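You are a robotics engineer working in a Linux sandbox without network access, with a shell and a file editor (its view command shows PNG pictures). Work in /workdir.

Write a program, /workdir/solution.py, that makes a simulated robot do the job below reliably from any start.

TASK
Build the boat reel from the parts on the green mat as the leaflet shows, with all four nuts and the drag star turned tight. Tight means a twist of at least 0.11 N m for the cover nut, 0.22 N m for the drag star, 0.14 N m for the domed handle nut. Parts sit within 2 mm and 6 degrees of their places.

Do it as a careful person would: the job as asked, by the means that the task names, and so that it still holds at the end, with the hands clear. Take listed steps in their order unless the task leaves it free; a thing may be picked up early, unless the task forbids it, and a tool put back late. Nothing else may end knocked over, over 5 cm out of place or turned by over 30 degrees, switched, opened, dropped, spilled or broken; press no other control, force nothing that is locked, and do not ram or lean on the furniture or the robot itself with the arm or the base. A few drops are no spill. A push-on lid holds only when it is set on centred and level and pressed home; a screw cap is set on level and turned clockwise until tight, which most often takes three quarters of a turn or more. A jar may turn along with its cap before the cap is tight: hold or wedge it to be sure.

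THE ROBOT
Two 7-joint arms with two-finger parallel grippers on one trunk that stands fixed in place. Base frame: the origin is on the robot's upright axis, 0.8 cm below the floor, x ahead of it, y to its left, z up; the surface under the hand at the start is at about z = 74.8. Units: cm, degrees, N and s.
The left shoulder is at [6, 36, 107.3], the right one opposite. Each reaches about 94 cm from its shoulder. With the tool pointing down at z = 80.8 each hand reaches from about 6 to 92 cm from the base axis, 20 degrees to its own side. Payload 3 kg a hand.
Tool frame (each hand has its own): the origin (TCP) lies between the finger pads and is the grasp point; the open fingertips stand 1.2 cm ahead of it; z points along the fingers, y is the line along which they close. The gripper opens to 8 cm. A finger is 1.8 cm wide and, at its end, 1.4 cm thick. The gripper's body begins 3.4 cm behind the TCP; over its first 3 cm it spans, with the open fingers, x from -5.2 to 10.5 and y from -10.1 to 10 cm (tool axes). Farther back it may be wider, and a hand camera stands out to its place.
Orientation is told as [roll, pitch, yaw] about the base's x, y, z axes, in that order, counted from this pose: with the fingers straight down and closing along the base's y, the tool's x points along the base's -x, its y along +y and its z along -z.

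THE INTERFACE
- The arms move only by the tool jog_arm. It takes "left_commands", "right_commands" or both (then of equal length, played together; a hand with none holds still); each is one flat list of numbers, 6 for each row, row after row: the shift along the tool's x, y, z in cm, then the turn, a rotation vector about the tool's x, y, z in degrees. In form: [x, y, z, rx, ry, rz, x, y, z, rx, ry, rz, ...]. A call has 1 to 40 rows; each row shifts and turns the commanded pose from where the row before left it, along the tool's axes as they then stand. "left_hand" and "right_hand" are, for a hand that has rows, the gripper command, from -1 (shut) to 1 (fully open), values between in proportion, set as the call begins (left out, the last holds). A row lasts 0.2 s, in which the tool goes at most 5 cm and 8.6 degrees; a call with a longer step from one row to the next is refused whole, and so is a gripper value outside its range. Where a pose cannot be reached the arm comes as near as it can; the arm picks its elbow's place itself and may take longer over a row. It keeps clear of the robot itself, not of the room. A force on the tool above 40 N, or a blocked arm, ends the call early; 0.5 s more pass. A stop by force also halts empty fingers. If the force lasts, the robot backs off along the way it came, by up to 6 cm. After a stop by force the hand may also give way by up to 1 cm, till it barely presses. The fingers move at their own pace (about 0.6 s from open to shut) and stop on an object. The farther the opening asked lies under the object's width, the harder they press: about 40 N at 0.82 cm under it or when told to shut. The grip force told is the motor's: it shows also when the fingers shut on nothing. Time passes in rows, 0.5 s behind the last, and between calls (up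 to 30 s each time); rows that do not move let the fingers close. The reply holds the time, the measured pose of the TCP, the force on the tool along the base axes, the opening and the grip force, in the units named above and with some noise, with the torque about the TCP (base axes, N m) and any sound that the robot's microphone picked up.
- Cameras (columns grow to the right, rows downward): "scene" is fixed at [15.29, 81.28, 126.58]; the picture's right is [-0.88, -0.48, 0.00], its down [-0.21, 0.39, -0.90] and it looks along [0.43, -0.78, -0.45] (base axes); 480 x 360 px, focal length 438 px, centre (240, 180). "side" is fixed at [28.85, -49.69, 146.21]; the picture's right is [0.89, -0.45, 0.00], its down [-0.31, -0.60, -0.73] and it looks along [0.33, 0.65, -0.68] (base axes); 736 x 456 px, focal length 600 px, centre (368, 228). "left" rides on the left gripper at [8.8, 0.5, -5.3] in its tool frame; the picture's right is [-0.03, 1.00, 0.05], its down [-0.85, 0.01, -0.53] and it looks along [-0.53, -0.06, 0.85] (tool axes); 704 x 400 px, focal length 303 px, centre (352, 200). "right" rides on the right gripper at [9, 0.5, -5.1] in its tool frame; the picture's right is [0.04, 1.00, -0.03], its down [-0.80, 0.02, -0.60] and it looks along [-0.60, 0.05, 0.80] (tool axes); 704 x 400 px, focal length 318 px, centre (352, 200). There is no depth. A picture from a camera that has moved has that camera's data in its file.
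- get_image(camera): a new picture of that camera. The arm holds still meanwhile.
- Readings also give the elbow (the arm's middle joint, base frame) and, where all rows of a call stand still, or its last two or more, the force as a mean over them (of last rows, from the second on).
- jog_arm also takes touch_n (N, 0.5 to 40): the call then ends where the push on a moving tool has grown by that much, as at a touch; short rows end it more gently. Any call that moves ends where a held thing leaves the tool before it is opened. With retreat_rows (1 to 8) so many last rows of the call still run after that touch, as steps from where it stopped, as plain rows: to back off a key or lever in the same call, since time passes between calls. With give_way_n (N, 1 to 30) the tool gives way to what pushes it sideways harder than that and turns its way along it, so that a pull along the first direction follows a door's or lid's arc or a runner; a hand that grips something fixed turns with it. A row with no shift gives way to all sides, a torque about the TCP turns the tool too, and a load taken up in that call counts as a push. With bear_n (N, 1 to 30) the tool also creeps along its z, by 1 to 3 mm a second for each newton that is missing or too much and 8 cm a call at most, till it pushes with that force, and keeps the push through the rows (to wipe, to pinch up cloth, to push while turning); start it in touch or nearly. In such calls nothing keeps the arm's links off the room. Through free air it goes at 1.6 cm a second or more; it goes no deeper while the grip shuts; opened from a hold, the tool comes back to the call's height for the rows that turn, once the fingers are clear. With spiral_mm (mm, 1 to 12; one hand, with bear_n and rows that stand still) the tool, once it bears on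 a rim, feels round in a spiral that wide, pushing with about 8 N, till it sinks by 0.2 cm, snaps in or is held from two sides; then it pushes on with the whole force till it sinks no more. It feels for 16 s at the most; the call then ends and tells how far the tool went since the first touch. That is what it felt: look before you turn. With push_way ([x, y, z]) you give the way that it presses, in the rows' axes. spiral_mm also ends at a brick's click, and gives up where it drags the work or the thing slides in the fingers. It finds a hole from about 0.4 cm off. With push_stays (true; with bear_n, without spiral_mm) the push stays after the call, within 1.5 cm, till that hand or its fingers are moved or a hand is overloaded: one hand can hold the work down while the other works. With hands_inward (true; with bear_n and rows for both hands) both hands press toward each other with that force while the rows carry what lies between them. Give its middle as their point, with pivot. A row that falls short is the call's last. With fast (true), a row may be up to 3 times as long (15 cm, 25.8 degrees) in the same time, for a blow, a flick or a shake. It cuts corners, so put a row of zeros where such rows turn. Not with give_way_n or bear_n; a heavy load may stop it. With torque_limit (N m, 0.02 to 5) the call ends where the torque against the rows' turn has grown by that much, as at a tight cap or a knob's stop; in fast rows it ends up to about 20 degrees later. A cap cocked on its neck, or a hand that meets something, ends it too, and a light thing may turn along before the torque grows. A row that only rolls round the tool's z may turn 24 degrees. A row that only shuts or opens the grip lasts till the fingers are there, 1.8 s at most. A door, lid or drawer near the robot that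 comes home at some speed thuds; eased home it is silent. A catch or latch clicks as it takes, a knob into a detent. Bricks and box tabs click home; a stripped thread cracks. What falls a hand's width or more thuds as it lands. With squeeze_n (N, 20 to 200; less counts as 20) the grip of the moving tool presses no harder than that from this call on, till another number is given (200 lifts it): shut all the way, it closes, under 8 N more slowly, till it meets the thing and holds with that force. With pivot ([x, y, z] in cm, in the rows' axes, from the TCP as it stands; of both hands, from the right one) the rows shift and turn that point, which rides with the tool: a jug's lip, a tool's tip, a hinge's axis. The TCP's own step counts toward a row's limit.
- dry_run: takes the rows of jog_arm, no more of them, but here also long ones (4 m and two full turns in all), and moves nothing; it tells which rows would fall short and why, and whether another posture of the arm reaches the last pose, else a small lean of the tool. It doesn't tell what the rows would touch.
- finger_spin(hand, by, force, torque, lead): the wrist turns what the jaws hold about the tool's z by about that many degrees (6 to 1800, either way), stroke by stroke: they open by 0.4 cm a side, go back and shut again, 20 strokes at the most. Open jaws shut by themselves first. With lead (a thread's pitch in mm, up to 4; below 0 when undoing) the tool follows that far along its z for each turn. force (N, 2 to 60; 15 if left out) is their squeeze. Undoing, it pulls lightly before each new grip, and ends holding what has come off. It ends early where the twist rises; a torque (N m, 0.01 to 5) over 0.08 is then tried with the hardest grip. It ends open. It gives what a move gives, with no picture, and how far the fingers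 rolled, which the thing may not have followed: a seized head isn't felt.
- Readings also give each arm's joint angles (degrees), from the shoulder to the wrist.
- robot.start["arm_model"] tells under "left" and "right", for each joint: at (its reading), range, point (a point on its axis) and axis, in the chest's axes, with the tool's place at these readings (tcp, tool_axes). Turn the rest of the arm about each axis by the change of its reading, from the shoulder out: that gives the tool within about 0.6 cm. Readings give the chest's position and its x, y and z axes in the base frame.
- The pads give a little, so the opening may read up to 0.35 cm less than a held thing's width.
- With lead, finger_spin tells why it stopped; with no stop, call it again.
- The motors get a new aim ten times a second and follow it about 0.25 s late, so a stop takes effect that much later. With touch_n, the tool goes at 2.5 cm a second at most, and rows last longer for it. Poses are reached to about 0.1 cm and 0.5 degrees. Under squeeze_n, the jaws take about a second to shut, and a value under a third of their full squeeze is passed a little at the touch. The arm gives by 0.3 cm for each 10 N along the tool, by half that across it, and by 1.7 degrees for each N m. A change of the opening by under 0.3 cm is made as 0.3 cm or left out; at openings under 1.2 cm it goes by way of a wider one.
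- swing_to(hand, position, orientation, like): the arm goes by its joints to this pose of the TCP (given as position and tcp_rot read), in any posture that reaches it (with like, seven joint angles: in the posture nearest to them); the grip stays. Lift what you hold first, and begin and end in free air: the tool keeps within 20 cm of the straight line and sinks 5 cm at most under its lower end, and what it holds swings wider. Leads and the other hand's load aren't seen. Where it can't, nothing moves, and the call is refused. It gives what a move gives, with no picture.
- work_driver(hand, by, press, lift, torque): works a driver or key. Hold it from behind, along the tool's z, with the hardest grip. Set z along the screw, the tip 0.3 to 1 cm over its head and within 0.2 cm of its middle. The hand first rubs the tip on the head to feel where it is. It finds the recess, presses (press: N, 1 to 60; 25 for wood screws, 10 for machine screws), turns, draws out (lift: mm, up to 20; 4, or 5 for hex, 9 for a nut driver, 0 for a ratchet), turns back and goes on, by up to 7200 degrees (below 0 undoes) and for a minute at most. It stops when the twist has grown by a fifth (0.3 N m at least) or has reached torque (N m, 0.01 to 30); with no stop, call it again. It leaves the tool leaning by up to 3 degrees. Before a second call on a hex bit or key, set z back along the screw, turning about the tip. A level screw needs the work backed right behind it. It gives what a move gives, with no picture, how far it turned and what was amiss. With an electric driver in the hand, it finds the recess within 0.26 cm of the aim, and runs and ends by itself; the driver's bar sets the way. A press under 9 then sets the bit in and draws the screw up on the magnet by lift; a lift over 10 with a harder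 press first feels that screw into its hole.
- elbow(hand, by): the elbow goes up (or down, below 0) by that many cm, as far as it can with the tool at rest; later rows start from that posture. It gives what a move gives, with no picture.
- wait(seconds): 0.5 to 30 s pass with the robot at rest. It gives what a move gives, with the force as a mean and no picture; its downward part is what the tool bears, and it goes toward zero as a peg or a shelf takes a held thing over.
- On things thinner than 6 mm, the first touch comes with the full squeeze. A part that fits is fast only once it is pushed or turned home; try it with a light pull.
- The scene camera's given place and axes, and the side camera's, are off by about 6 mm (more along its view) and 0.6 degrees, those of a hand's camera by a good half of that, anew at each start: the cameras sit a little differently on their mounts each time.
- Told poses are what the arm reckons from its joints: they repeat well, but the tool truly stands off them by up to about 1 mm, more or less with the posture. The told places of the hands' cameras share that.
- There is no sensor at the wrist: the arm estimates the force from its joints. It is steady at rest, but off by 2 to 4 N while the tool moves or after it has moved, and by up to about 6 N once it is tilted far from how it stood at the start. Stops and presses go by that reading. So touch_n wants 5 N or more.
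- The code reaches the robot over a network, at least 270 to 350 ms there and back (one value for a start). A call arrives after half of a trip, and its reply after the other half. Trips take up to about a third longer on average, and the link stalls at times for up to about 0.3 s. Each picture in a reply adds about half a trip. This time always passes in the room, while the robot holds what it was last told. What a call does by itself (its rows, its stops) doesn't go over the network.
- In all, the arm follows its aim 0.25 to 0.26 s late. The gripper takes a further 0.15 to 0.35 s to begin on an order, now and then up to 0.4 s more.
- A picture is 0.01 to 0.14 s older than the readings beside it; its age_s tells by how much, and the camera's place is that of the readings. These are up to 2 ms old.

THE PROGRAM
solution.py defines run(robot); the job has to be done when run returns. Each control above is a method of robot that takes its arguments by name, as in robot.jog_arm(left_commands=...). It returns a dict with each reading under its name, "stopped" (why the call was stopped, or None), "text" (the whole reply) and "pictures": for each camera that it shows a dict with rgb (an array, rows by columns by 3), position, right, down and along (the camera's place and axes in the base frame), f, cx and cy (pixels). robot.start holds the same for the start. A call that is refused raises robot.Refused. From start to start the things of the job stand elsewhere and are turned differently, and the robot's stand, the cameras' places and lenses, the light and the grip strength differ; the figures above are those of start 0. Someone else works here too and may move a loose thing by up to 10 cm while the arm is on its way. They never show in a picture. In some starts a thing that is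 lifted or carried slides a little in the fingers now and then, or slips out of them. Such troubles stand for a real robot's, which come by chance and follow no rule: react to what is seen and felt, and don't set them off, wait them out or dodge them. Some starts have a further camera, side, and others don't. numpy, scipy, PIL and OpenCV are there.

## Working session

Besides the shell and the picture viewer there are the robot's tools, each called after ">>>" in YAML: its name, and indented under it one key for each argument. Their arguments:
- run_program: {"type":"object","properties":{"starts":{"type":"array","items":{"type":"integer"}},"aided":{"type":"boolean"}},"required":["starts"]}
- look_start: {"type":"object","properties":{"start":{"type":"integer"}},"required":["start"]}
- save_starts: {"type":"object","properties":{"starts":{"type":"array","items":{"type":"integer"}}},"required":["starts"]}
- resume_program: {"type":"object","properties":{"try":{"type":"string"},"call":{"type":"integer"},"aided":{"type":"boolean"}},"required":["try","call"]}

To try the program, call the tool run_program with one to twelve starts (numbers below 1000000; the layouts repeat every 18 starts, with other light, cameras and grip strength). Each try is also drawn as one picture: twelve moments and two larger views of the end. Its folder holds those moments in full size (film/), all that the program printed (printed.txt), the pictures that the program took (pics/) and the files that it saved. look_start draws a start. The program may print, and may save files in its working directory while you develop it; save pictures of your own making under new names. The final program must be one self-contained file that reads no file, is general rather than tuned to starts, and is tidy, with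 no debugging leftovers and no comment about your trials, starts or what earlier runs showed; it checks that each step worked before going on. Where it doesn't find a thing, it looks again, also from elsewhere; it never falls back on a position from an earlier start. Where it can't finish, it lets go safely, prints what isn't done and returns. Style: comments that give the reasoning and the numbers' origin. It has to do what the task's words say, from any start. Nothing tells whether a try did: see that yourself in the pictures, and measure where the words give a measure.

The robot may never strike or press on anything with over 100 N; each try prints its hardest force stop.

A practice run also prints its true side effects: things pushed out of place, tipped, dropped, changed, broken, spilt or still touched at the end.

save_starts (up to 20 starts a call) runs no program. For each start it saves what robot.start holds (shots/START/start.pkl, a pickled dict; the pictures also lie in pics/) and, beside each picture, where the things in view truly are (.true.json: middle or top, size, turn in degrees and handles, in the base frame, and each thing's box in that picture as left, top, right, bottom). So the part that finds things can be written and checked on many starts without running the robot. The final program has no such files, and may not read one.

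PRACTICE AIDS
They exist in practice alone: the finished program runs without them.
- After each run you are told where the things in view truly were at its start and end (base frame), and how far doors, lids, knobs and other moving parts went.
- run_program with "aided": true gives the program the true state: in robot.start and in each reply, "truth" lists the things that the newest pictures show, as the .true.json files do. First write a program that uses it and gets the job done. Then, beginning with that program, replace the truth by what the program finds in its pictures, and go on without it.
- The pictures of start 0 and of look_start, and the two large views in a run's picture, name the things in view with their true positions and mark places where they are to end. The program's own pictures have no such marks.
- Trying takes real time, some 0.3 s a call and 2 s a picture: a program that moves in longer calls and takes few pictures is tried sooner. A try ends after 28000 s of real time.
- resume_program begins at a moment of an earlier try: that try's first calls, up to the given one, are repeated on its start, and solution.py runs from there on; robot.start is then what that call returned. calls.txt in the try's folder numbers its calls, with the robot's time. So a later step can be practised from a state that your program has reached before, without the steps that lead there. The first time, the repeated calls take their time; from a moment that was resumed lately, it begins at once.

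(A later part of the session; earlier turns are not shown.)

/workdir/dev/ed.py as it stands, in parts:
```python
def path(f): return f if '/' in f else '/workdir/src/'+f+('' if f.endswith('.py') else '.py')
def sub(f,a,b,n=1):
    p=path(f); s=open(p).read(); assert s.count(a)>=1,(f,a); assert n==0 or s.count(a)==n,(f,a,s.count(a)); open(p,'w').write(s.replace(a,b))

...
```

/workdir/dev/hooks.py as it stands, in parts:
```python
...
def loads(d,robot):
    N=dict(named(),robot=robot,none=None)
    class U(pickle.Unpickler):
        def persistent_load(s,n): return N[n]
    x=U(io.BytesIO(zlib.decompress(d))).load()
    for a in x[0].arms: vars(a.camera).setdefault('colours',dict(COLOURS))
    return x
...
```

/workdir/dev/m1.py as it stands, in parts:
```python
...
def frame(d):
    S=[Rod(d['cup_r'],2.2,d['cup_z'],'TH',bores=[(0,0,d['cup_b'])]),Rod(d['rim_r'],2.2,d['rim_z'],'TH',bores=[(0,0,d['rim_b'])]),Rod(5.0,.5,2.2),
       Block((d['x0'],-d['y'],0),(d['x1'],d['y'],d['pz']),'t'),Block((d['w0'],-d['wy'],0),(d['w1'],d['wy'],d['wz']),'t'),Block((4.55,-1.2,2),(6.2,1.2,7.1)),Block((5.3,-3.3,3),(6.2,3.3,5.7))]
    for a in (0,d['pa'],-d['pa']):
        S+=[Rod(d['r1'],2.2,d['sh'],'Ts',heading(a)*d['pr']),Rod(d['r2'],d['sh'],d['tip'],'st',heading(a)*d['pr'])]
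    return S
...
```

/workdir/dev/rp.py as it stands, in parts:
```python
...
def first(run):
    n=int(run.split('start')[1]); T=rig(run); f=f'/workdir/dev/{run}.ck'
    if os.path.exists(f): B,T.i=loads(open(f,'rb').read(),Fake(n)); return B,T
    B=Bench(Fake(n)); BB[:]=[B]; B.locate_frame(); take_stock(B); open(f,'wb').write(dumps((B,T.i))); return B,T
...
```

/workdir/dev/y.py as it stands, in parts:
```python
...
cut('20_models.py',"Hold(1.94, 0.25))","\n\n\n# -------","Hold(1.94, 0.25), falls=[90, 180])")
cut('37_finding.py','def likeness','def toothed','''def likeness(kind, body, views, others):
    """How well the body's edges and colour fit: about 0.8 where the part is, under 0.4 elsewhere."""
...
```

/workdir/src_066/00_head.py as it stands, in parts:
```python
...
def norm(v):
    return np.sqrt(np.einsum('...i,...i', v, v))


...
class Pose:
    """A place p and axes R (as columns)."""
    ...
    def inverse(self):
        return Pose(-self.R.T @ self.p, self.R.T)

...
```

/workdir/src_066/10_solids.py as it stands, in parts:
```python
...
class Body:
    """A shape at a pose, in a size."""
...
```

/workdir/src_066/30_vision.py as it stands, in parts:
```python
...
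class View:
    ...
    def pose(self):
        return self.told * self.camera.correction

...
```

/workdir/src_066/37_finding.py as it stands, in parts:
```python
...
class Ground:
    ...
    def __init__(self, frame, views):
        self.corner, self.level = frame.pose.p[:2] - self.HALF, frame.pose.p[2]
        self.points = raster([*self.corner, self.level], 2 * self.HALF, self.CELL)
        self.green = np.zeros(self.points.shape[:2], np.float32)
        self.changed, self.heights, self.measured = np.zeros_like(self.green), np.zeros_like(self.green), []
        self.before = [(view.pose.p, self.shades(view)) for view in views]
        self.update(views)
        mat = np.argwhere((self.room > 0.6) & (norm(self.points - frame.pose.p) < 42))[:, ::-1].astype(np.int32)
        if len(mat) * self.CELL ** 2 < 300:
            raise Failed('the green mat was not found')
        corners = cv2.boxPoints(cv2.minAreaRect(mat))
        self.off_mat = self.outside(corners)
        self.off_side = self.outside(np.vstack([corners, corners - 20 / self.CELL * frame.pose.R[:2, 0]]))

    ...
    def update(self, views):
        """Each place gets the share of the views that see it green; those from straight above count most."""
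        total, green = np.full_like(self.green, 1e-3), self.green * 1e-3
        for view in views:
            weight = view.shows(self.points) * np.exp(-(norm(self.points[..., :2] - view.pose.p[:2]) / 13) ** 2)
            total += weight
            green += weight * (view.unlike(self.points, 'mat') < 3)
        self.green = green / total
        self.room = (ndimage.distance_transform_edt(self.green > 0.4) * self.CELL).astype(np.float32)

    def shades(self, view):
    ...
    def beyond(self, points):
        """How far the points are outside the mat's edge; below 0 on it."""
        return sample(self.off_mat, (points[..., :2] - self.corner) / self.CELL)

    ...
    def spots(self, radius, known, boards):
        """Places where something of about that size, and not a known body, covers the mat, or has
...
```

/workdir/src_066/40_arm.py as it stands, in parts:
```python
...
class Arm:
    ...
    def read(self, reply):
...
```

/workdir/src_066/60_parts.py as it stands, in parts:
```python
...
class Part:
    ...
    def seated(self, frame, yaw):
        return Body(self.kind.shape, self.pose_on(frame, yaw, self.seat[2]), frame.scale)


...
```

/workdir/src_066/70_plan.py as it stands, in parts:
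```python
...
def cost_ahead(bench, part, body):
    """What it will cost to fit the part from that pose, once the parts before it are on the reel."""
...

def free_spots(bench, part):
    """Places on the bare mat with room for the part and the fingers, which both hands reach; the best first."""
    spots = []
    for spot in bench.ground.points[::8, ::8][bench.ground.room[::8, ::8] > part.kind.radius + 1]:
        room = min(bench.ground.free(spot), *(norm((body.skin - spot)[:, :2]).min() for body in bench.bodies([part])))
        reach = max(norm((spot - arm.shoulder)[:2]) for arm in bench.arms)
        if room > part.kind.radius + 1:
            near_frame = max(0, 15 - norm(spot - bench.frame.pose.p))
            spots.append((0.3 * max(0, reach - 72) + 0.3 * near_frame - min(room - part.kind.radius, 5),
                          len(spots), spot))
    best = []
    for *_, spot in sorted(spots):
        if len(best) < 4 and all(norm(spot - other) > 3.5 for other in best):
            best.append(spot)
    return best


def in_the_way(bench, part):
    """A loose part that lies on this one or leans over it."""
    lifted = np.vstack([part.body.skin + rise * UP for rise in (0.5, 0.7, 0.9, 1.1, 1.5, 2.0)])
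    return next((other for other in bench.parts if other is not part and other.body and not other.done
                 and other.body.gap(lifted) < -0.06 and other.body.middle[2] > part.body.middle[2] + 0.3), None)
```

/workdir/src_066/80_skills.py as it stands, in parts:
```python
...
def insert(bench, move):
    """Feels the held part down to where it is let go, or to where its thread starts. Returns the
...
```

View /workdir/v/a.png

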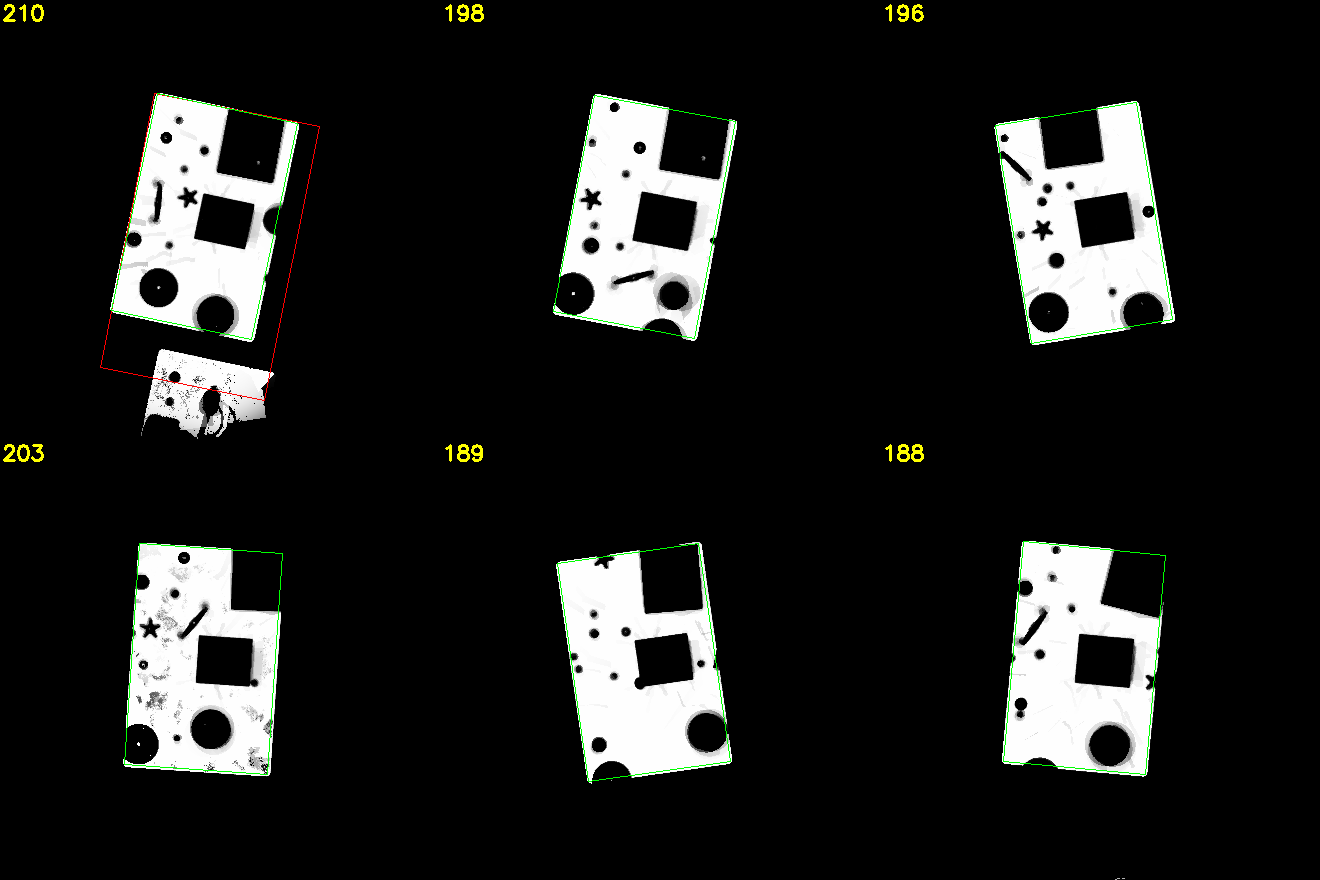

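```bash
cd /workdir/dev; cat > /tmp/e.py <<'E'
import sys; sys.path.insert(0,'/workdir/dev')
from ed import *
sub('37_finding','''        self.green = np.zeros(self.points.shape[:2], np.float32)
        self.changed, self.heights, self.measured = np.zeros_like(self.green), np.zeros_like(self.green), []
''','''        self.green, self.off_mat, self.changed, self.heights = np.zeros((4, *self.points.shape[:2]), np.float32)
        self.measured = []
''')
sub('37_finding','''        mat = np.argwhere((self.room > 0.6) & (norm(self.points - frame.pose.p) < 42))[:, ::-1].astype(np.int32)
''','''        # A neighbour's mat may have much the same hue, so only patches that come near the frame count.
        far = norm(self.points - frame.pose.p)
        patches = ndimage.label((self.room > 0.6) & (far < 42))[0]
        mat = np.argwhere((patches > 0) & np.isin(patches, patches[far < 22]))[:, ::-1].astype(np.int32)
''')
sub('37_finding','''        self.room = (ndimage.distance_transform_edt(self.green > 0.4) * self.CELL).astype(np.float32)
''','''        bare = (self.green > 0.4) & (self.off_mat < 1.5)
        self.room = (ndimage.distance_transform_edt(bare) * self.CELL).astype(np.float32)
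''')
sub('70_plan','''            spots.append((0.3 * max(0, reach - 72) + 0.3 * near_frame - min(room - part.kind.radius, 5),
                          len(spots), spot))
''','''            near_edge = max(0, 11 + bench.ground.beyond(spot)) * part.kind.small  # if it topples, it rolls
            spots.append((0.3 * max(0, reach - 72) + 0.3 * near_frame + 0.25 * near_edge
                          - min(room - part.kind.radius, 5), len(spots), spot))
''')
E
python3 /tmp/e.py; mv 066_start210.ck 066_start210.old; (python3 rp.py 066_start210 > /tmp/rp210.txt 2>&1 &)
cat > /tmp/f.py <<'E'
import sys; sys.path.insert(0,'/workdir/dev')
from why import *
src=open('/workdir/src_066/70_plan.py').read(); old=src[src.index('def free_spots'):src.index('def in_the_way')].replace('def free_spots','def old_spots'); exec(old)
for f in sorted(glob.glob('/workdir/dev/*.ck'),reverse=True)[:6]:
    for i in (4,12):
        B=loads(open(f,'rb').read(),None)[0]; p=B.parts[i]
        for q in B.parts[:i]: q.body=q.seated(B.frame,0); q.done=True
        a,b=old_spots(B,p),free_spots(B,p); L=lambda S:[tuple(int(v) for v in B.frame.pose.inverse()(s)[:2].round()) for s in S]
        c=[round(float(cost_ahead(B,p,Body(p.kind.shape,Pose(S[0]),B.frame.scale))),1) for S in (a,b)]
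        print(f[-6:-3],p.kind.name,L(a),L(b),c,flush=True)
E
timeout 200 python3 /tmp/f.py; while pgrep -f "rp.py 066" >/dev/null && [ $((++n)) -lt 40 ] && ! grep -q "^handle nut" /tmp/rp210.txt; do sleep 3; done; tail -38 /tmp/rp210.txt
```

```text
198 pinion [(-17, -10), (-15, -19), (-10, -24), (-14, -15)] [(-15, -19), (-17, -10), (-14, -15), (-11, 1)] [4.5, 4.5]
198 spacer sleeve [(-17, -10), (-15, -19), (-10, -24), (-14, -15)] [(-15, -19), (-14, -15), (-17, -10), (-11, 1)] [4.3, 4.4]
196 pinion [(-7, 14), (-18, 6), (-16, -22), (-19, 10)] [(-7, 14), (-3, 13), (-16, -22), (-11, 13)] [4.4, 4.4]
196 spacer sleeve [(-7, 14), (-16, -22), (-18, 6), (-19, 10)] [(-7, 14), (-3, 13), (-16, -22), (-11, 13)] [4.5, 4.5]
203 pinion [(-4, -21), (-13, 4), (-13, 0), (-17, -24)] [(-6, -19), (-13, 4), (-11, 8), (-13, 0)] [4.4, 4.3]
203 spacer sleeve [(-4, -21), (-13, 4), (-13, 0), (-17, -24)] [(-6, -19), (-13, 4), (-11, 8), (-13, 0)] [4.3, 4.3]
189 pinion [(-16, 9), (-12, 9), (-11, 14), (-7, 14)] [(-11, 12), (-7, 14), (-3, 15), (-11, 16)] [4.3, 4.3]
189 spacer sleeve [(-16, 9), (-12, 9), (-11, 14), (-7, 14)] [(-11, 12), (-7, 14), (-3, 15), (-11, 16)] [4.5, 4.4]
188 pinion [(-12, 8), (-12, 12), (-16, 7), (-12, 16)] [(-12, 8), (-10, 12), (-12, 16), (-8, 16)] [4.5, 4.5]
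188 spacer sleeve [(-12, 8), (-12, 12), (-16, 7), (-12, 16)] [(-12, 8), (-10, 12), (-12, 16), (-8, 16)] [4.2, 4.2]
186 pinion [(-15, -12), (-18, -9), (-6, 14), (-17, 10)] [(-6, 14), (-13, -12), (-2, 15), (-9, -13)] [4.3, 4.3]
186 spacer sleeve [(-15, -12), (-18, -9), (-6, 14), (-17, 10)] [(-6, 14), (-13, -12), (-2, 15), (-9, -13)] [4.4, 4.4]
found gear cover 0.89 [63.99 38.52 75.74] t0
found bridge 0.88 [49.83 31.78 77.5 ] t0
found cover nut 0.88 [52.72 21.1  74.54] t0
found cover nut 0.88 [56.38  2.47 74.58] t1
found drive gear 0.87 [43.77 19.72 74.42] t1
found drag disc 0.87 [70.19 -8.91 75.82] t1
found bearing 0.86 [76.89 29.31 74.44] t0
found pressure plate 0.84 [51.73 -5.68 74.37] t1
found spool 0.80 [79.1  15.07 77.27] t0
found handle 0.79 [49.8  10.55 75.35] t0
found ratchet wheel 0.79 [77.48 -7.51 75.91] t6
found pinion 0.74 [55.07 -9.92 74.87] t0
found drag star 0.74 [57.34  9.32 74.46] t0
found handle nut 0.73 [61.27 -2.37 75.41] t1
found cover nut 0.73 [ 83.53 -16.6   74.6 ] t1
found spacer sleeve 0.60 [84.68  3.76 74.74] t2
next (70, 'left') frame [65.23 15.   74.03] 12.07913359775631 0.9346164118844468
obstacle [84.32 25.78 74.03] 17 31 [76.37  1.88 72.48] [110.34  57.5  102.31]
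obstacle [73.71 -8.2  74.03] 11 0 [ 64.49 -12.55  74.03] [81.09  5.6  76.18]
bearing (array([76.9 , 29.31, 73.97]), 0, 0, np.float64(13.5))
spool (array([79.12, 15.05, 73.95]), 0, 0, np.float64(1.9))
bridge (array([49.84, 31.79, 74.07]), 64, 0, np.float64(1.1))
ratchet wheel (array([77.49, -7.53, 75.72]), 9, 0, np.float64(4.2))
pinion (array([55.07, -9.91, 74.16]), 0, 0, np.float64(5.8))
drive gear (array([43.79, 19.72, 73.95]), 0, 0, np.float64(2.5))
drag disc (array([70.19, -8.91, 75.73]), 0, 0, np.float64(2.5))
pressure plate (array([51.73, -5.67, 73.97]), 0, 0, np.float64(7.4))
gear cover (array([63.99, 38.51, 73.98]), -102, 0, np.float64(1.4))
cover nut (array([52.73, 21.1 , 73.98]), 0, 0, np.float64(4.6))
cover nut (array([56.37,  2.48, 74.02]), 0, 0, np.float64(5.9))
cover nut (array([ 83.53, -16.62,  74.04]), 0, 0, np.float64(17.4))
spacer sleeve (array([84.71,  3.75, 73.96]), 0, 0, np.float64(34.9))
drag star (array([57.34,  9.32, 74.  ]), 35, 0, np.float64(14.2))
handle (array([49.81, 10.56, 73.94]), 96, 0, np.float64(6.5))
handle nut (array([61.29, -2.38, 74.72]), 0, 0, np.float64(3.7))
```

```bash
cd /workdir/dev && sed -i 's/0.25 \* near_edge/0.4 * near_edge/' ../src/70_plan.py && ./final.sh && cp ../solution.py solution_067.py && diff solution_065.py ../solution.py; sed -n 1,20p ../solution.py; grep -n -i "start [0-9]\|earlier run\|practice\|truth" ../solution.py
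```

```text
  2623  17260 133631 solution.py
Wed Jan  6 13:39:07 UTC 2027
837,838c837,838
<         self.green = np.zeros(self.points.shape[:2], np.float32)
<         self.changed, self.heights, self.measured = np.zeros_like(self.green), np.zeros_like(self.green), []
---
>         self.green, self.off_mat, self.changed, self.heights = np.zeros((4, *self.points.shape[:2]), np.float32)
>         self.measured = []
841c841,844
<         mat = np.argwhere((self.room > 0.6) & (norm(self.points - frame.pose.p) < 42))[:, ::-1].astype(np.int32)
---
>         # A neighbour's mat may have much the same hue, so only patches that come near the frame count.
>         far = norm(self.points - frame.pose.p)
>         patches = ndimage.label((self.room > 0.6) & (far < 42))[0]
>         mat = np.argwhere((patches > 0) & np.isin(patches, patches[far < 22]))[:, ::-1].astype(np.int32)
863c866,867
<         self.room = (ndimage.distance_transform_edt(self.green > 0.4) * self.CELL).astype(np.float32)
---
>         bare = (self.green > 0.4) & (self.off_mat < 1.5)
>         self.room = (ndimage.distance_transform_edt(bare) * self.CELL).astype(np.float32)
2051,2052c2055,2057
<             spots.append((0.3 * max(0, reach - 72) + 0.3 * near_frame - min(room - part.kind.radius, 5),
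<                           len(spots), spot))
---
>             near_edge = max(0, 11 + bench.ground.beyond(spot)) * part.kind.small  # if it topples, it rolls
>             spots.append((0.3 * max(0, reach - 72) + 0.3 * near_frame + 0.4 * near_edge
>                           - min(room - part.kind.radius, 5), len(spots), spot))
"""Builds the boat reel from the parts on the green mat, in the leaflet's order.

Every part is found by fitting an edge model of it to the hand cameras' pictures. It is
measured again in the fingers, brought over its place, lowered by feel, and looked at once
it is let go. Units: cm, degrees, N.
"""
import contextlib
import copy
import functools
import itertools
import math

import cv2
import numpy as np
from scipy import ndimage, optimize
from scipy.spatial import KDTree
from scipy.spatial.transform import Rotation

UP = np.array([0.0, 0.0, 1.0])
```

>>> run_program:
  starts: [215,216,217,218,219,220,221,222,223,224,225,226]

```text
start 215: the program ran to its end; ended at 1749 s after 611 calls; force stops 0; side effects: none; picture: runs/068_start215/film.png
truly, at the start (base frame, cm): red sealed bearing middle [50.8, -21.3, 74.0], turned 75.0 degrees; boat reel spool middle [51.7, -4.0, 77.0], turned 41.0 degrees; gear bridge middle [52.3, 18.2, 77.1], turned -68.0 degrees; pinion gear middle [67.9, -12.6, 74.2], turned 70.0 degrees; dark ratchet wheel middle [77.8, -28.4, 75.6], turned -84.0 degrees; brass drive gear middle [55.9, 6.5, 74.0], turned -121.0 degrees; carbon drag disc middle [70.2, -29.0, 75.6], turned 87.0 degrees; pressure plate middle [67.8, 10.3, 74.0], turned -140.0 degrees; gear cover middle [69.4, 18.6, 75.4], turned 57.0 degrees; white spacer sleeve middle [79.5, -12.8, 74.3], turned -90.0 degrees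; twin grip handle middle [52.3, -29.0, 75.0], turned -163.0 degrees; cover nut middle [50.8, -13.4, 74.1], turned 174.0 degrees; cover nut middle [45.3, 2.9, 74.1], turned 19.0 degrees; cover nut middle [76.7, 12.2, 74.1], turned 118.0 degrees; drag star middle [58.8, -14.0, 74.0], turned -83.0 degrees; domed handle nut middle [60.2, -20.4, 74.2], turned 35.0 degrees
truly, at the end (base frame, cm): red sealed bearing middle [67.5, -1.8, 76.3], turned -168.0 degrees; boat reel spool middle [67.5, -1.8, 79.6], turned 144.0 degrees; gear bridge middle [67.5, -1.8, 84.5], turned -90.0 degrees; pinion gear middle [67.5, -1.8, 82.2], turned 83.0 degrees; dark ratchet wheel middle [65.0, -1.8, 81.6], turned 15.0 degrees; brass drive gear middle [65.0, -1.8, 82.3], turned 1.0 degrees; carbon drag disc middle [65.0, -1.8, 82.9], turned -161.0 degrees; pressure plate middle [65.0, -1.8, 83.4], turned -78.0 degrees; gear cover middle [67.5, -1.9, 83.3], turned -90.0 degrees; white spacer sleeve middle [65.0, -1.9, 84.7], turned 7.0 degrees; twin grip handle middle [65.0, -1.8, 88.2], turned 90.0 degrees; cover nut middle [65.8, 1.9, 84.5], turned -104.0 degrees; cover nut middle [65.8, -5.6, 84.5], turned -22.0 degrees; cover nut middle [71.7, -1.8, 84.5], turned 132.0 degrees; drag star middle [64.9, -2.1, 86.1], turned -100.0 degrees; domed handle nut middle [65.0, -1.8, 88.0], turned 172.0 degrees
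The reel is built.

start 216: the program ran to its end; ended at 2065 s after 756 calls; force stops 0; side effects: none; picture: runs/068_start216/film.png
truly, at the start (base frame, cm): red sealed bearing middle [80.1, 13.3, 75.3], turned 154.0 degrees; boat reel spool middle [66.8, 32.7, 78.5], turned -80.0 degrees; gear bridge middle [41.8, 32.4, 78.5], turned 74.0 degrees; pinion gear middle [47.6, 15.3, 75.6], turned 95.0 degrees; dark ratchet wheel middle [77.2, -10.2, 77.0], turned -80.0 degrees; brass drive gear middle [46.5, 20.3, 75.3], turned 69.0 degrees; carbon drag disc middle [69.3, -11.6, 76.9], turned -80.0 degrees; pressure plate middle [58.5, -4.1, 75.3], turned -13.0 degrees; gear cover middle [63.9, 43.8, 76.7], turned -6.0 degrees; white spacer sleeve middle [76.7, 19.1, 75.7], turned -49.0 degrees; twin grip handle middle [57.0, 28.3, 76.3], turned 164.0 degrees; cover nut middle [46.9, -5.4, 75.4], turned -128.0 degrees; cover nut middle [55.2, 2.7, 75.4], turned 72.0 degrees; cover nut middle [53.8, 20.5, 75.4], turned 71.0 degrees; drag star middle [46.3, 8.8, 75.3], turned 173.0 degrees; domed handle nut middle [52.2, -14.0, 75.6], turned -11.0 degrees
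truly, at the end (base frame, cm): red sealed bearing middle [63.7, 14.1, 77.7], turned -168.0 degrees; boat reel spool middle [63.7, 14.1, 81.1], turned 149.0 degrees; gear bridge middle [63.7, 14.1, 86.2], turned -79.0 degrees; pinion gear middle [63.7, 14.1, 83.8], turned -41.0 degrees; dark ratchet wheel middle [61.1, 13.6, 83.2], turned 106.0 degrees; brass drive gear middle [61.1, 13.6, 83.9], turned 48.0 degrees; carbon drag disc middle [61.1, 13.6, 84.5], turned 28.0 degrees; pressure plate middle [61.1, 13.5, 85.0], turned 1.0 degrees; gear cover middle [63.7, 14.1, 84.9], turned -79.0 degrees; white spacer sleeve middle [61.1, 13.6, 86.3], turned -51.0 degrees; twin grip handle middle [66.5, 25.6, 76.3], turned 165.0 degrees; cover nut middle [61.2, 17.5, 86.2], turned 109.0 degrees; cover nut middle [67.9, 14.9, 86.2], turned -3.0 degrees; cover nut middle [62.6, 9.9, 86.2], turned -39.0 degrees; drag star middle [57.5, 11.3, 75.8], turned -12.0 degrees; domed handle nut middle [52.2, -14.0, 75.6], turned -11.0 degrees
Stopped: the hand met something on the way down to it. Not done: drag star, handle, handle nut

start 217: the program ran to its end; ended at 2092 s after 700 calls; force stops 0; side effects: none; picture: runs/068_start217/film.png
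truly, at the start (base frame, cm): red sealed bearing middle [78.5, 19.0, 75.3], turned 116.0 degrees; boat reel spool middle [80.5, -5.7, 78.5], turned -59.0 degrees; gear bridge middle [50.0, 27.4, 78.4], turned -68.0 degrees; pinion gear middle [52.4, 8.1, 75.5], turned -88.0 degrees; dark ratchet wheel middle [86.2, -12.6, 76.9], turned -59.0 degrees; brass drive gear middle [46.7, 7.1, 75.3], turned -118.0 degrees; carbon drag disc middle [79.6, -16.5, 76.8], turned -59.0 degrees; pressure plate middle [64.9, -21.0, 75.3], turned 151.0 degrees; gear cover middle [67.3, 37.6, 76.6], turned 83.0 degrees; twin grip handle middle [67.4, 21.9, 76.3], turned 52.0 degrees; cover nut middle [65.1, -13.1, 75.4], turned 112.0 degrees; cover nut middle [59.2, -1.5, 75.4], turned 28.0 degrees; cover nut middle [66.7, -5.0, 75.4], turned 174.0 degrees; drag star middle [55.0, 3.0, 75.3], turned -78.0 degrees; domed handle nut middle [72.8, 1.3, 75.5], turned -76.0 degrees; cork brake pad middle [61.7, -31.9, 77.0], turned -80.0 degrees
truly, at the end (base frame, cm): red sealed bearing middle [70.3, 8.3, 77.6], turned 165.0 degrees; boat reel spool middle [70.3, 8.3, 80.8], turned -126.0 degrees; gear bridge middle [70.2, 8.3, 85.7], turned -80.0 degrees; pinion gear middle [70.2, 8.3, 83.4], turned -15.0 degrees; dark ratchet wheel middle [67.7, 7.9, 82.9], turned -124.0 degrees; brass drive gear middle [67.7, 7.8, 83.5], turned -153.0 degrees; carbon drag disc middle [67.7, 7.8, 84.1], turned 74.0 degrees; pressure plate middle [67.7, 7.8, 84.6], turned 4.0 degrees; gear cover middle [70.3, 8.3, 84.5], turned -80.0 degrees; white spacer sleeve middle [67.7, 7.9, 85.8], turned -98.0 degrees; twin grip handle middle [67.7, 7.8, 89.3], turned 100.0 degrees; cover nut middle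 [67.8, 11.6, 85.7], turned -93.0 degrees; cover nut middle [74.3, 9.0, 85.7], turned 21.0 degrees; cover nut middle [69.2, 4.3, 85.7], turned -169.0 degrees; drag star middle [67.9, 7.9, 87.2], turned 9.0 degrees; domed handle nut middle [67.7, 7.8, 89.2], turned 53.0 degrees
The reel is built.

start 218: the program ran to its end; ended at 1962 s after 638 calls; force stops 0; side effects: none; picture: runs/068_start218/film.png
truly, at the start (base frame, cm): red sealed bearing middle [44.6, -9.0, 74.2], turned -155.0 degrees; boat reel spool middle [70.7, -9.1, 77.5], turned -90.0 degrees; gear bridge middle [42.8, 28.5, 77.3], turned -26.0 degrees; pinion gear middle [52.8, 24.5, 74.5], turned 57.0 degrees; dark ratchet wheel middle [72.2, -18.1, 75.9], turned 87.0 degrees; brass drive gear middle [52.2, 15.1, 74.2], turned -148.0 degrees; carbon drag disc middle [64.3, -18.0, 75.8], turned 101.0 degrees; pressure plate middle [51.0, 14.7, 75.1], turned 112.0 degrees; gear cover middle [66.2, 25.3, 75.6], turned 173.0 degrees; white spacer sleeve middle [75.0, -26.9, 74.6], turned -176.0 degrees; twin grip handle middle [50.4, 6.8, 75.2], turned -158.0 degrees; cover nut middle [41.7, 16.8, 74.3], turned 2.0 degrees; cover nut middle [48.8, 1.4, 74.3], turned -70.0 degrees; cover nut middle [76.5, 7.1, 74.3], turned 97.0 degrees; drag star middle [50.7, -11.1, 74.2], turned 65.0 degrees; domed handle nut middle [49.0, -18.4, 74.4], turned -74.0 degrees
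truly, at the end (base frame, cm): red sealed bearing middle [63.2, 6.3, 76.6], turned -110.0 degrees; boat reel spool middle [63.2, 6.3, 79.8], turned 18.0 degrees; gear bridge middle [63.2, 6.3, 84.9], turned -84.0 degrees; pinion gear middle [63.2, 6.3, 82.5], turned 165.0 degrees; dark ratchet wheel middle [60.7, 6.0, 81.9], turned 37.0 degrees; brass drive gear middle [60.7, 6.0, 82.6], turned 112.0 degrees; carbon drag disc middle [60.7, 6.0, 83.2], turned -140.0 degrees; pressure plate middle [60.7, 6.0, 83.7], turned -60.0 degrees; gear cover middle [63.2, 6.3, 83.6], turned -84.0 degrees; white spacer sleeve middle [60.6, 6.0, 85.0], turned -97.0 degrees; twin grip handle middle [60.7, 6.0, 88.6], turned -84.0 degrees; cover nut middle [67.4, 6.7, 84.9], turned 115.0 degrees; cover nut middle [61.8, 2.3, 84.9], turned 36.0 degrees; cover nut middle [61.0, 9.9, 84.9], turned -69.0 degrees; drag star middle [60.6, 6.2, 86.4], turned 105.0 degrees; domed handle nut middle [60.7, 6.0, 88.4], turned -24.0 degrees
The reel is built.

start 219: the program ran to its end; ended at 1914 s after 639 calls; force stops 0; side effects: none; picture: runs/068_start219/film.png
truly, at the start (base frame, cm): red sealed bearing middle [58.9, 17.6, 73.6], turned 10.0 degrees; boat reel spool middle [54.8, 5.2, 76.6], turned 123.0 degrees; gear bridge middle [46.4, 19.9, 76.7], turned 51.0 degrees; pinion gear middle [59.4, 12.5, 73.8], turned -115.0 degrees; dark ratchet wheel middle [67.7, -29.0, 75.2], turned -88.0 degrees; brass drive gear middle [41.4, -19.1, 73.6], turned -164.0 degrees; carbon drag disc middle [60.0, -29.3, 75.1], turned -88.0 degrees; pressure plate middle [67.7, 7.3, 73.5], turned -116.0 degrees; gear cover middle [68.6, 17.0, 74.9], turned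 -106.0 degrees; white spacer sleeve middle [52.4, -9.6, 73.9], turned -73.0 degrees; twin grip handle middle [45.4, -6.3, 74.5], turned -113.0 degrees; cover nut middle [47.5, -16.5, 73.7], turned -67.0 degrees; cover nut middle [51.5, -24.8, 73.7], turned -65.0 degrees; cover nut middle [51.5, -3.1, 73.7], turned 62.0 degrees; drag star middle [70.4, -10.2, 73.6], turned -68.0 degrees; domed handle nut middle [46.7, -26.4, 73.8], turned 10.0 degrees
truly, at the end (base frame, cm): red sealed bearing middle [61.9, -1.6, 75.9], turned -68.0 degrees; boat reel spool middle [61.9, -1.6, 79.2], turned 59.0 degrees; gear bridge middle [61.9, -1.6, 84.2], turned -96.0 degrees; pinion gear middle [61.9, -1.6, 81.8], turned 116.0 degrees; dark ratchet wheel middle [59.3, -1.4, 81.3], turned -46.0 degrees; brass drive gear middle [59.4, -1.4, 81.9], turned -147.0 degrees; carbon drag disc middle [59.3, -1.4, 82.5], turned 29.0 degrees; pressure plate middle [59.4, -1.4, 83.0], turned -155.0 degrees; gear cover middle [61.9, -1.6, 82.9], turned -96.0 degrees; white spacer sleeve middle [59.4, -1.4, 84.3], turned -86.0 degrees; twin grip handle middle [59.4, -1.4, 87.9], turned -96.0 degrees; cover nut middle [66.1, -2.0, 84.2], turned 15.0 degrees; cover nut middle [59.8, -5.2, 84.2], turned -34.0 degrees; cover nut middle [60.5, 2.3, 84.2], turned -31.0 degrees; drag star middle [59.5, -1.2, 85.7], turned 55.0 degrees; domed handle nut middle [59.3, -1.4, 87.7], turned 109.0 degrees
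The reel is built.

start 220: the program ran to its end; ended at 1831 s after 609 calls; force stops 0; side effects: none; picture: runs/068_start220/film.png
truly, at the start (base frame, cm): red sealed bearing middle [75.6, 18.2, 73.6], turned -35.0 degrees; boat reel spool middle [74.3, 7.8, 76.8], turned -77.0 degrees; gear bridge middle [39.7, 40.1, 76.6], turned 67.0 degrees; pinion gear middle [53.2, 6.9, 73.9], turned -139.0 degrees; dark ratchet wheel middle [77.5, -0.4, 75.2], turned -79.0 degrees; brass drive gear middle [44.8, 25.2, 73.6], turned -78.0 degrees; carbon drag disc middle [70.3, -2.0, 75.1], turned 113.0 degrees; pressure plate middle [44.2, 17.1, 73.6], turned -40.0 degrees; gear cover middle [56.1, 40.5, 74.9], turned 93.0 degrees; white spacer sleeve middle [52.2, 24.9, 73.9], turned 104.0 degrees; twin grip handle middle [47.1, 3.4, 74.6], turned 2.0 degrees; cover nut middle [60.9, 7.4, 73.7], turned 147.0 degrees; cover nut middle [73.5, 24.9, 73.7], turned -91.0 degrees; cover nut middle [59.4, 29.0, 73.7], turned -78.0 degrees; drag star middle [52.2, 14.2, 73.6], turned -93.0 degrees; domed handle nut middle [55.5, -4.7, 73.8], turned 80.0 degrees
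truly, at the end (base frame, cm): red sealed bearing middle [61.4, 20.8, 75.9], turned 4.0 degrees; boat reel spool middle [61.4, 20.8, 79.0], turned 161.0 degrees; gear bridge middle [61.4, 20.8, 83.9], turned -79.0 degrees; pinion gear middle [61.4, 20.8, 81.6], turned 144.0 degrees; dark ratchet wheel middle [58.9, 20.3, 81.0], turned 53.0 degrees; brass drive gear middle [59.0, 20.3, 81.7], turned -85.0 degrees; carbon drag disc middle [58.9, 20.3, 82.3], turned 101.0 degrees; pressure plate middle [58.9, 20.3, 82.8], turned -16.0 degrees; gear cover middle [61.4, 20.8, 82.6], turned -78.0 degrees; white spacer sleeve middle [59.0, 20.3, 84.0], turned 83.0 degrees; twin grip handle middle [58.9, 20.3, 87.4], turned -79.0 degrees; cover nut middle [65.4, 21.6, 83.9], turned -121.0 degrees; cover nut middle [60.4, 16.9, 83.9], turned 104.0 degrees; cover nut middle [59.0, 24.1, 83.9], turned -142.0 degrees; drag star middle [59.0, 20.1, 85.3], turned -80.0 degrees; domed handle nut middle [58.9, 20.3, 87.3], turned 68.0 degrees
The reel is built.

start 221: the program ran to its end; ended at 1604 s after 556 calls; force stops 1, the hardest at 42 N; side effects: none; picture: runs/068_start221/film.png
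truly, at the start (base frame, cm): red sealed bearing middle [38.5, 11.7, 75.3], turned 36.0 degrees; boat reel spool middle [70.2, -6.1, 78.5], turned -88.0 degrees; gear bridge middle [37.1, 31.5, 78.4], turned -46.0 degrees; pinion gear middle [44.3, -19.3, 75.5], turned -47.0 degrees; dark ratchet wheel middle [71.9, -14.8, 76.9], turned -109.0 degrees; brass drive gear middle [37.9, -9.0, 75.3], turned 18.0 degrees; carbon drag disc middle [64.2, -15.0, 76.8], turned 101.0 degrees; pressure plate middle [48.3, -15.0, 75.2], turned 110.0 degrees; gear cover middle [55.2, 27.7, 76.6], turned -52.0 degrees; white spacer sleeve middle [46.7, 30.0, 75.6], turned -92.0 degrees; twin grip handle middle [51.0, 1.3, 76.2], turned -50.0 degrees; cover nut middle [35.8, 3.9, 75.4], turned 105.0 degrees; cover nut middle [76.0, -21.0, 75.4], turned 50.0 degrees; cover nut middle [65.8, 16.1, 75.4], turned 92.0 degrees; drag star middle [39.9, 2.7, 75.3], turned -161.0 degrees; domed handle nut middle [46.2, -6.0, 75.5], turned -40.0 degrees
truly, at the end (base frame, cm): red sealed bearing middle [57.5, 10.7, 77.6], turned -53.0 degrees; boat reel spool middle [57.5, 10.7, 80.8], turned 28.0 degrees; gear bridge middle [57.4, 10.7, 85.7], turned -86.0 degrees; pinion gear middle [57.5, 10.7, 83.4], turned 105.0 degrees; dark ratchet wheel middle [54.9, 10.5, 82.8], turned -61.0 degrees; brass drive gear middle [54.9, 10.5, 83.5], turned -35.0 degrees; carbon drag disc middle [57.9, 1.1, 74.9], turned 139.0 degrees; pressure plate middle [48.3, -15.0, 75.2], turned 110.0 degrees; gear cover middle [55.2, 27.7, 76.6], turned -52.0 degrees; white spacer sleeve middle [46.7, 30.0, 75.6], turned -92.0 degrees; twin grip handle middle [51.0, 1.3, 76.2], turned -50.0 degrees;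 cover nut middle [35.8, 3.9, 75.4], turned 105.0 degrees; cover nut middle [76.0, -21.0, 75.4], turned 50.0 degrees; cover nut middle [46.5, 21.5, 75.4], turned 139.0 degrees; drag star middle [39.9, 2.7, 75.3], turned -161.0 degrees; domed handle nut middle [52.6, -8.5, 75.5], turned -92.0 degrees
Stopped: the fingers did not close on it. Not done: drag disc, pressure plate, gear cover, cover nut, cover nut, cover nut, spacer sleeve, drag star, handle, handle nut

start 222: the program ran to its end; ended at 2175 s after 693 calls; force stops 0; side effects: none; picture: runs/068_start222/film.png
truly, at the start (base frame, cm): red sealed bearing middle [49.2, -18.9, 74.9], turned 112.0 degrees; boat reel spool middle [76.9, -29.0, 78.1], turned -120.0 degrees; gear bridge middle [60.9, 11.7, 78.0], turned -157.0 degrees; pinion gear middle [63.5, 0.1, 75.1], turned 121.0 degrees; dark ratchet wheel middle [73.5, -37.4, 76.5], turned -114.0 degrees; brass drive gear middle [56.2, -26.0, 74.9], turned 93.0 degrees; carbon drag disc middle [66.8, -33.4, 76.4], turned -134.0 degrees; pressure plate middle [55.5, -27.9, 75.6], turned -66.0 degrees; gear cover middle [86.0, 5.4, 76.2], turned 22.0 degrees; white spacer sleeve middle [47.8, -34.4, 75.2], turned -78.0 degrees; twin grip handle middle [59.8, -11.7, 75.8], turned -32.0 degrees; cover nut middle [68.4, -17.3, 75.0], turned 84.0 degrees; cover nut middle [81.8, -3.0, 75.0], turned -33.0 degrees; cover nut middle [62.4, -8.4, 75.0], turned -36.0 degrees; drag star middle [54.0, -2.4, 74.9], turned 107.0 degrees; domed handle nut middle [52.3, -33.4, 75.1], turned 170.0 degrees
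truly, at the end (base frame, cm): red sealed bearing middle [72.8, -9.5, 77.2], turned 172.0 degrees; boat reel spool middle [72.8, -9.5, 80.4], turned -19.0 degrees; gear bridge middle [72.8, -9.4, 85.4], turned -101.0 degrees; pinion gear middle [72.8, -9.5, 83.1], turned -18.0 degrees; dark ratchet wheel middle [70.2, -8.9, 82.5], turned -27.0 degrees; brass drive gear middle [70.3, -8.9, 83.2], turned 174.0 degrees; carbon drag disc middle [70.3, -8.9, 83.8], turned -23.0 degrees; pressure plate middle [70.3, -8.9, 84.3], turned 67.0 degrees; gear cover middle [72.8, -9.4, 84.2], turned -102.0 degrees; white spacer sleeve middle [70.3, -8.9, 85.6], turned 83.0 degrees; twin grip handle middle [70.3, -8.9, 89.1], turned -102.0 degrees; cover nut middle [71.8, -5.4, 85.4], turned -136.0 degrees; cover nut middle [76.9, -10.3, 85.4], turned -131.0 degrees; cover nut middle [70.3, -12.8, 85.4], turned 38.0 degrees; drag star middle [70.1, -8.7, 87.0], turned 139.0 degrees; domed handle nut middle [70.3, -8.9, 89.0], turned -176.0 degrees
The reel is built.

start 223: the program ran to its end; ended at 2311 s after 759 calls; force stops 0; side effects: none; picture: runs/068_start223/film.png
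truly, at the start (base frame, cm): red sealed bearing middle [54.7, 1.4, 73.6], turned -90.0 degrees; boat reel spool middle [67.7, -14.0, 76.8], turned -68.0 degrees; gear bridge middle [50.9, 24.0, 76.7], turned -26.0 degrees; pinion gear middle [47.2, 13.2, 73.9], turned -175.0 degrees; dark ratchet wheel middle [72.3, -21.8, 75.3], turned -55.0 degrees; brass drive gear middle [51.4, 9.9, 73.6], turned 165.0 degrees; carbon drag disc middle [65.0, -24.5, 75.2], turned 103.0 degrees; pressure plate middle [74.8, 10.7, 73.6], turned -147.0 degrees; gear cover middle [70.8, 30.7, 75.0], turned -141.0 degrees; white spacer sleeve middle [75.8, 14.9, 74.0], turned -165.0 degrees; twin grip handle middle [45.9, -21.3, 74.6], turned 102.0 degrees; cover nut middle [46.8, -1.9, 73.7], turned -47.0 degrees; cover nut middle [43.5, -6.0, 73.7], turned 112.0 degrees; cover nut middle [63.2, 16.9, 73.7], turned -119.0 degrees; drag star middle [56.6, 14.0, 73.6], turned -117.0 degrees; domed handle nut middle [78.9, -0.3, 73.9], turned 8.0 degrees
truly, at the end (base frame, cm): red sealed bearing middle [65.3, 2.2, 75.9], turned -20.0 degrees; boat reel spool middle [65.3, 2.2, 79.1], turned 48.0 degrees; gear bridge middle [65.2, 2.2, 84.1], turned -97.0 degrees; pinion gear middle [65.3, 2.2, 81.7], turned 41.0 degrees; dark ratchet wheel middle [62.8, 2.5, 81.2], turned 52.0 degrees; brass drive gear middle [62.8, 2.5, 81.9], turned -114.0 degrees; carbon drag disc middle [62.8, 2.6, 82.4], turned -141.0 degrees; pressure plate middle [62.7, 2.5, 83.0], turned -14.0 degrees; gear cover middle [65.3, 2.2, 82.8], turned -97.0 degrees; white spacer sleeve middle [62.7, 2.5, 84.2], turned -170.0 degrees; twin grip handle middle [62.8, 2.5, 87.7], turned -97.0 degrees; cover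 nut middle [69.4, 1.7, 84.1], turned -53.0 degrees; cover nut middle [64.0, 6.1, 84.1], turned 46.0 degrees; cover nut middle [63.1, -1.3, 84.1], turned -122.0 degrees; drag star middle [62.6, 2.7, 85.6], turned 138.0 degrees; domed handle nut middle [62.7, 2.5, 87.6], turned -66.0 degrees
The reel is built.

start 224: the program ran to its end; ended at 2127 s after 691 calls; force stops 0; side effects: none; picture: runs/068_start224/film.png
truly, at the start (base frame, cm): red sealed bearing middle [48.4, 3.9, 74.0], turned -7.0 degrees; boat reel spool middle [81.7, -11.6, 77.3], turned -76.0 degrees; gear bridge middle [55.3, 33.9, 77.1], turned -67.0 degrees; pinion gear middle [58.8, -16.2, 74.2], turned 133.0 degrees; dark ratchet wheel middle [85.1, -20.1, 75.7], turned 86.0 degrees; brass drive gear middle [51.9, -13.6, 74.0], turned -133.0 degrees; carbon drag disc middle [77.6, -22.0, 75.6], turned -86.0 degrees; pressure plate middle [50.8, 15.4, 74.0], turned 155.0 degrees; gear cover middle [73.0, 25.6, 75.4], turned -129.0 degrees; white spacer sleeve middle [63.6, -8.3, 74.3], turned -74.0 degrees; twin grip handle middle [54.2, -3.6, 75.0], turned -54.0 degrees; cover nut middle [85.5, 2.4, 74.1], turned 131.0 degrees; cover nut middle [59.5, -22.9, 74.1], turned -3.0 degrees; cover nut middle [50.8, 18.0, 74.1], turned 108.0 degrees; drag star middle [84.3, 9.6, 74.0], turned -74.0 degrees; domed handle nut middle [55.7, 3.0, 74.2], turned 93.0 degrees
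truly, at the end (base frame, cm): red sealed bearing middle [70.7, 4.5, 76.3], turned 145.0 degrees; boat reel spool middle [70.7, 4.5, 79.6], turned -139.0 degrees; gear bridge middle [70.6, 4.5, 84.7], turned -85.0 degrees; pinion gear middle [70.7, 4.5, 82.3], turned 152.0 degrees; dark ratchet wheel middle [68.1, 4.3, 81.7], turned 46.0 degrees; brass drive gear middle [68.1, 4.2, 82.4], turned 169.0 degrees; carbon drag disc middle [68.1, 4.3, 83.0], turned 32.0 degrees; pressure plate middle [68.1, 4.3, 83.5], turned -112.0 degrees; gear cover middle [70.7, 4.5, 83.4], turned -85.0 degrees; white spacer sleeve middle [68.1, 4.2, 84.8], turned -96.0 degrees; twin grip handle middle [68.1, 4.2, 88.4], turned -85.0 degrees; cover nut middle [69.3, 0.5, 84.7], turned -164.0 degrees; cover nut middle [74.9, 4.9, 84.7], turned 0.0 degrees; cover nut middle [68.6, 8.1, 84.7], turned 44.0 degrees; drag star middle [67.8, 4.4, 86.2], turned 151.0 degrees; domed handle nut middle [68.1, 4.3, 88.2], turned 173.0 degrees
The reel is built.

start 225: the program ran to its end; ended at 1871 s after 648 calls; force stops 0; side effects: none; picture: runs/068_start225/film.png
truly, at the start (base frame, cm): red sealed bearing middle [53.7, -19.4, 73.6], turned -145.0 degrees; boat reel spool middle [67.7, -29.2, 76.7], turned -95.0 degrees; gear bridge middle [50.0, 17.7, 76.6], turned -178.0 degrees; pinion gear middle [50.7, -8.5, 73.8], turned -89.0 degrees; dark ratchet wheel middle [68.2, -37.8, 75.2], turned -109.0 degrees; brass drive gear middle [46.8, 8.7, 73.6], turned -12.0 degrees; carbon drag disc middle [60.9, -37.2, 75.1], turned 90.0 degrees; pressure plate middle [56.9, -6.7, 74.0], turned 153.0 degrees; gear cover middle [73.8, 5.5, 74.9], turned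 -104.0 degrees; white spacer sleeve middle [72.1, -11.6, 73.9], turned 173.0 degrees; twin grip handle middle [77.0, -15.2, 74.5], turned -75.0 degrees; cover nut middle [45.7, -23.9, 73.7], turned 177.0 degrees; cover nut middle [42.0, -10.2, 73.7], turned 112.0 degrees; cover nut middle [40.9, -13.3, 73.7], turned -52.0 degrees; drag star middle [47.8, -37.6, 73.6], turned 143.0 degrees; domed handle nut middle [45.8, -19.0, 73.8], turned 26.0 degrees
truly, at the end (base frame, cm): red sealed bearing middle [62.2, -12.4, 75.8], turned -105.0 degrees; boat reel spool middle [62.1, -12.4, 78.9], turned 10.0 degrees; gear bridge middle [62.1, -12.3, 83.7], turned -98.0 degrees; pinion gear middle [62.1, -12.4, 81.5], turned -40.0 degrees; dark ratchet wheel middle [59.7, -12.0, 80.9], turned -82.0 degrees; brass drive gear middle [59.7, -12.0, 81.6], turned -3.0 degrees; carbon drag disc middle [59.6, -12.0, 82.1], turned 129.0 degrees; pressure plate middle [59.7, -12.0, 82.7], turned 80.0 degrees; gear cover middle [62.1, -12.3, 82.5], turned -98.0 degrees; white spacer sleeve middle [59.7, -12.0, 83.9], turned 118.0 degrees; twin grip handle middle [59.7, -12.0, 87.3], turned 82.0 degrees; cover nut middle [66.1, -13.0, 83.7], turned -68.0 degrees; cover nut middle [59.9, -15.8, 83.7], turned 16.0 degrees; cover nut middle [61.0, -8.5, 83.7], turned -12.0 degrees; drag star middle [59.9, -11.9, 85.2], turned 25.0 degrees; domed handle nut middle [59.7, -12.0, 87.1], turned 138.0 degrees
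The reel is built.

start 226: the program ran to its end; ended at 2063 s after 698 calls; force stops 0; side effects: none; picture: runs/068_start226/film.png
truly, at the start (base frame, cm): red sealed bearing middle [62.7, 22.9, 73.8], turned -54.0 degrees; boat reel spool middle [68.1, -8.9, 77.1], turned -91.0 degrees; gear bridge middle [47.5, 37.3, 76.9], turned 102.0 degrees; pinion gear middle [42.2, 24.0, 74.0], turned -126.0 degrees; dark ratchet wheel middle [69.4, -18.0, 75.5], turned -91.0 degrees; brass drive gear middle [62.4, -0.1, 73.8], turned -101.0 degrees; carbon drag disc middle [61.5, -17.8, 75.4], turned -91.0 degrees; pressure plate middle [41.4, -16.4, 73.7], turned 83.0 degrees; gear cover middle [65.5, 37.1, 75.2], turned 55.0 degrees; white spacer sleeve middle [72.3, 11.1, 74.1], turned 136.0 degrees; twin grip handle middle [55.3, 19.7, 74.8], turned 81.0 degrees; cover nut middle [40.2, -1.1, 73.9], turned -94.0 degrees; cover nut middle [46.5, -9.5, 73.9], turned 142.0 degrees; cover nut middle [52.5, 6.3, 73.9], turned 2.0 degrees; drag star middle [49.2, -1.5, 73.8], turned 75.0 degrees; domed handle nut middle [77.0, -10.4, 74.0], turned -99.0 degrees
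truly, at the end (base frame, cm): red sealed bearing middle [60.5, 8.1, 76.1], turned 43.0 degrees; boat reel spool middle [60.5, 8.1, 79.4], turned 144.0 degrees; gear bridge middle [60.5, 8.1, 84.5], turned -93.0 degrees; pinion gear middle [60.5, 8.1, 82.1], turned -156.0 degrees; dark ratchet wheel middle [57.8, 8.3, 81.6], turned -128.0 degrees; brass drive gear middle [57.9, 8.3, 82.3], turned 114.0 degrees; carbon drag disc middle [57.9, 8.3, 82.8], turned -23.0 degrees; pressure plate middle [57.8, 8.3, 83.4], turned -53.0 degrees; gear cover middle [60.4, 8.1, 83.2], turned -93.0 degrees; white spacer sleeve middle [57.8, 8.3, 84.6], turned 94.0 degrees; twin grip handle middle [57.8, 8.3, 88.3], turned 86.0 degrees; cover nut middle [58.5, 4.4, 84.5], turned -11.0 degrees; cover nut middle [58.9, 12.0, 84.5], turned 9.0 degrees; cover nut middle [64.7, 7.9, 84.5], turned -66.0 degrees; drag star middle [57.7, 8.5, 86.1], turned 135.0 degrees; domed handle nut middle [57.9, 8.3, 88.1], turned -138.0 degrees
The reel is built.
```

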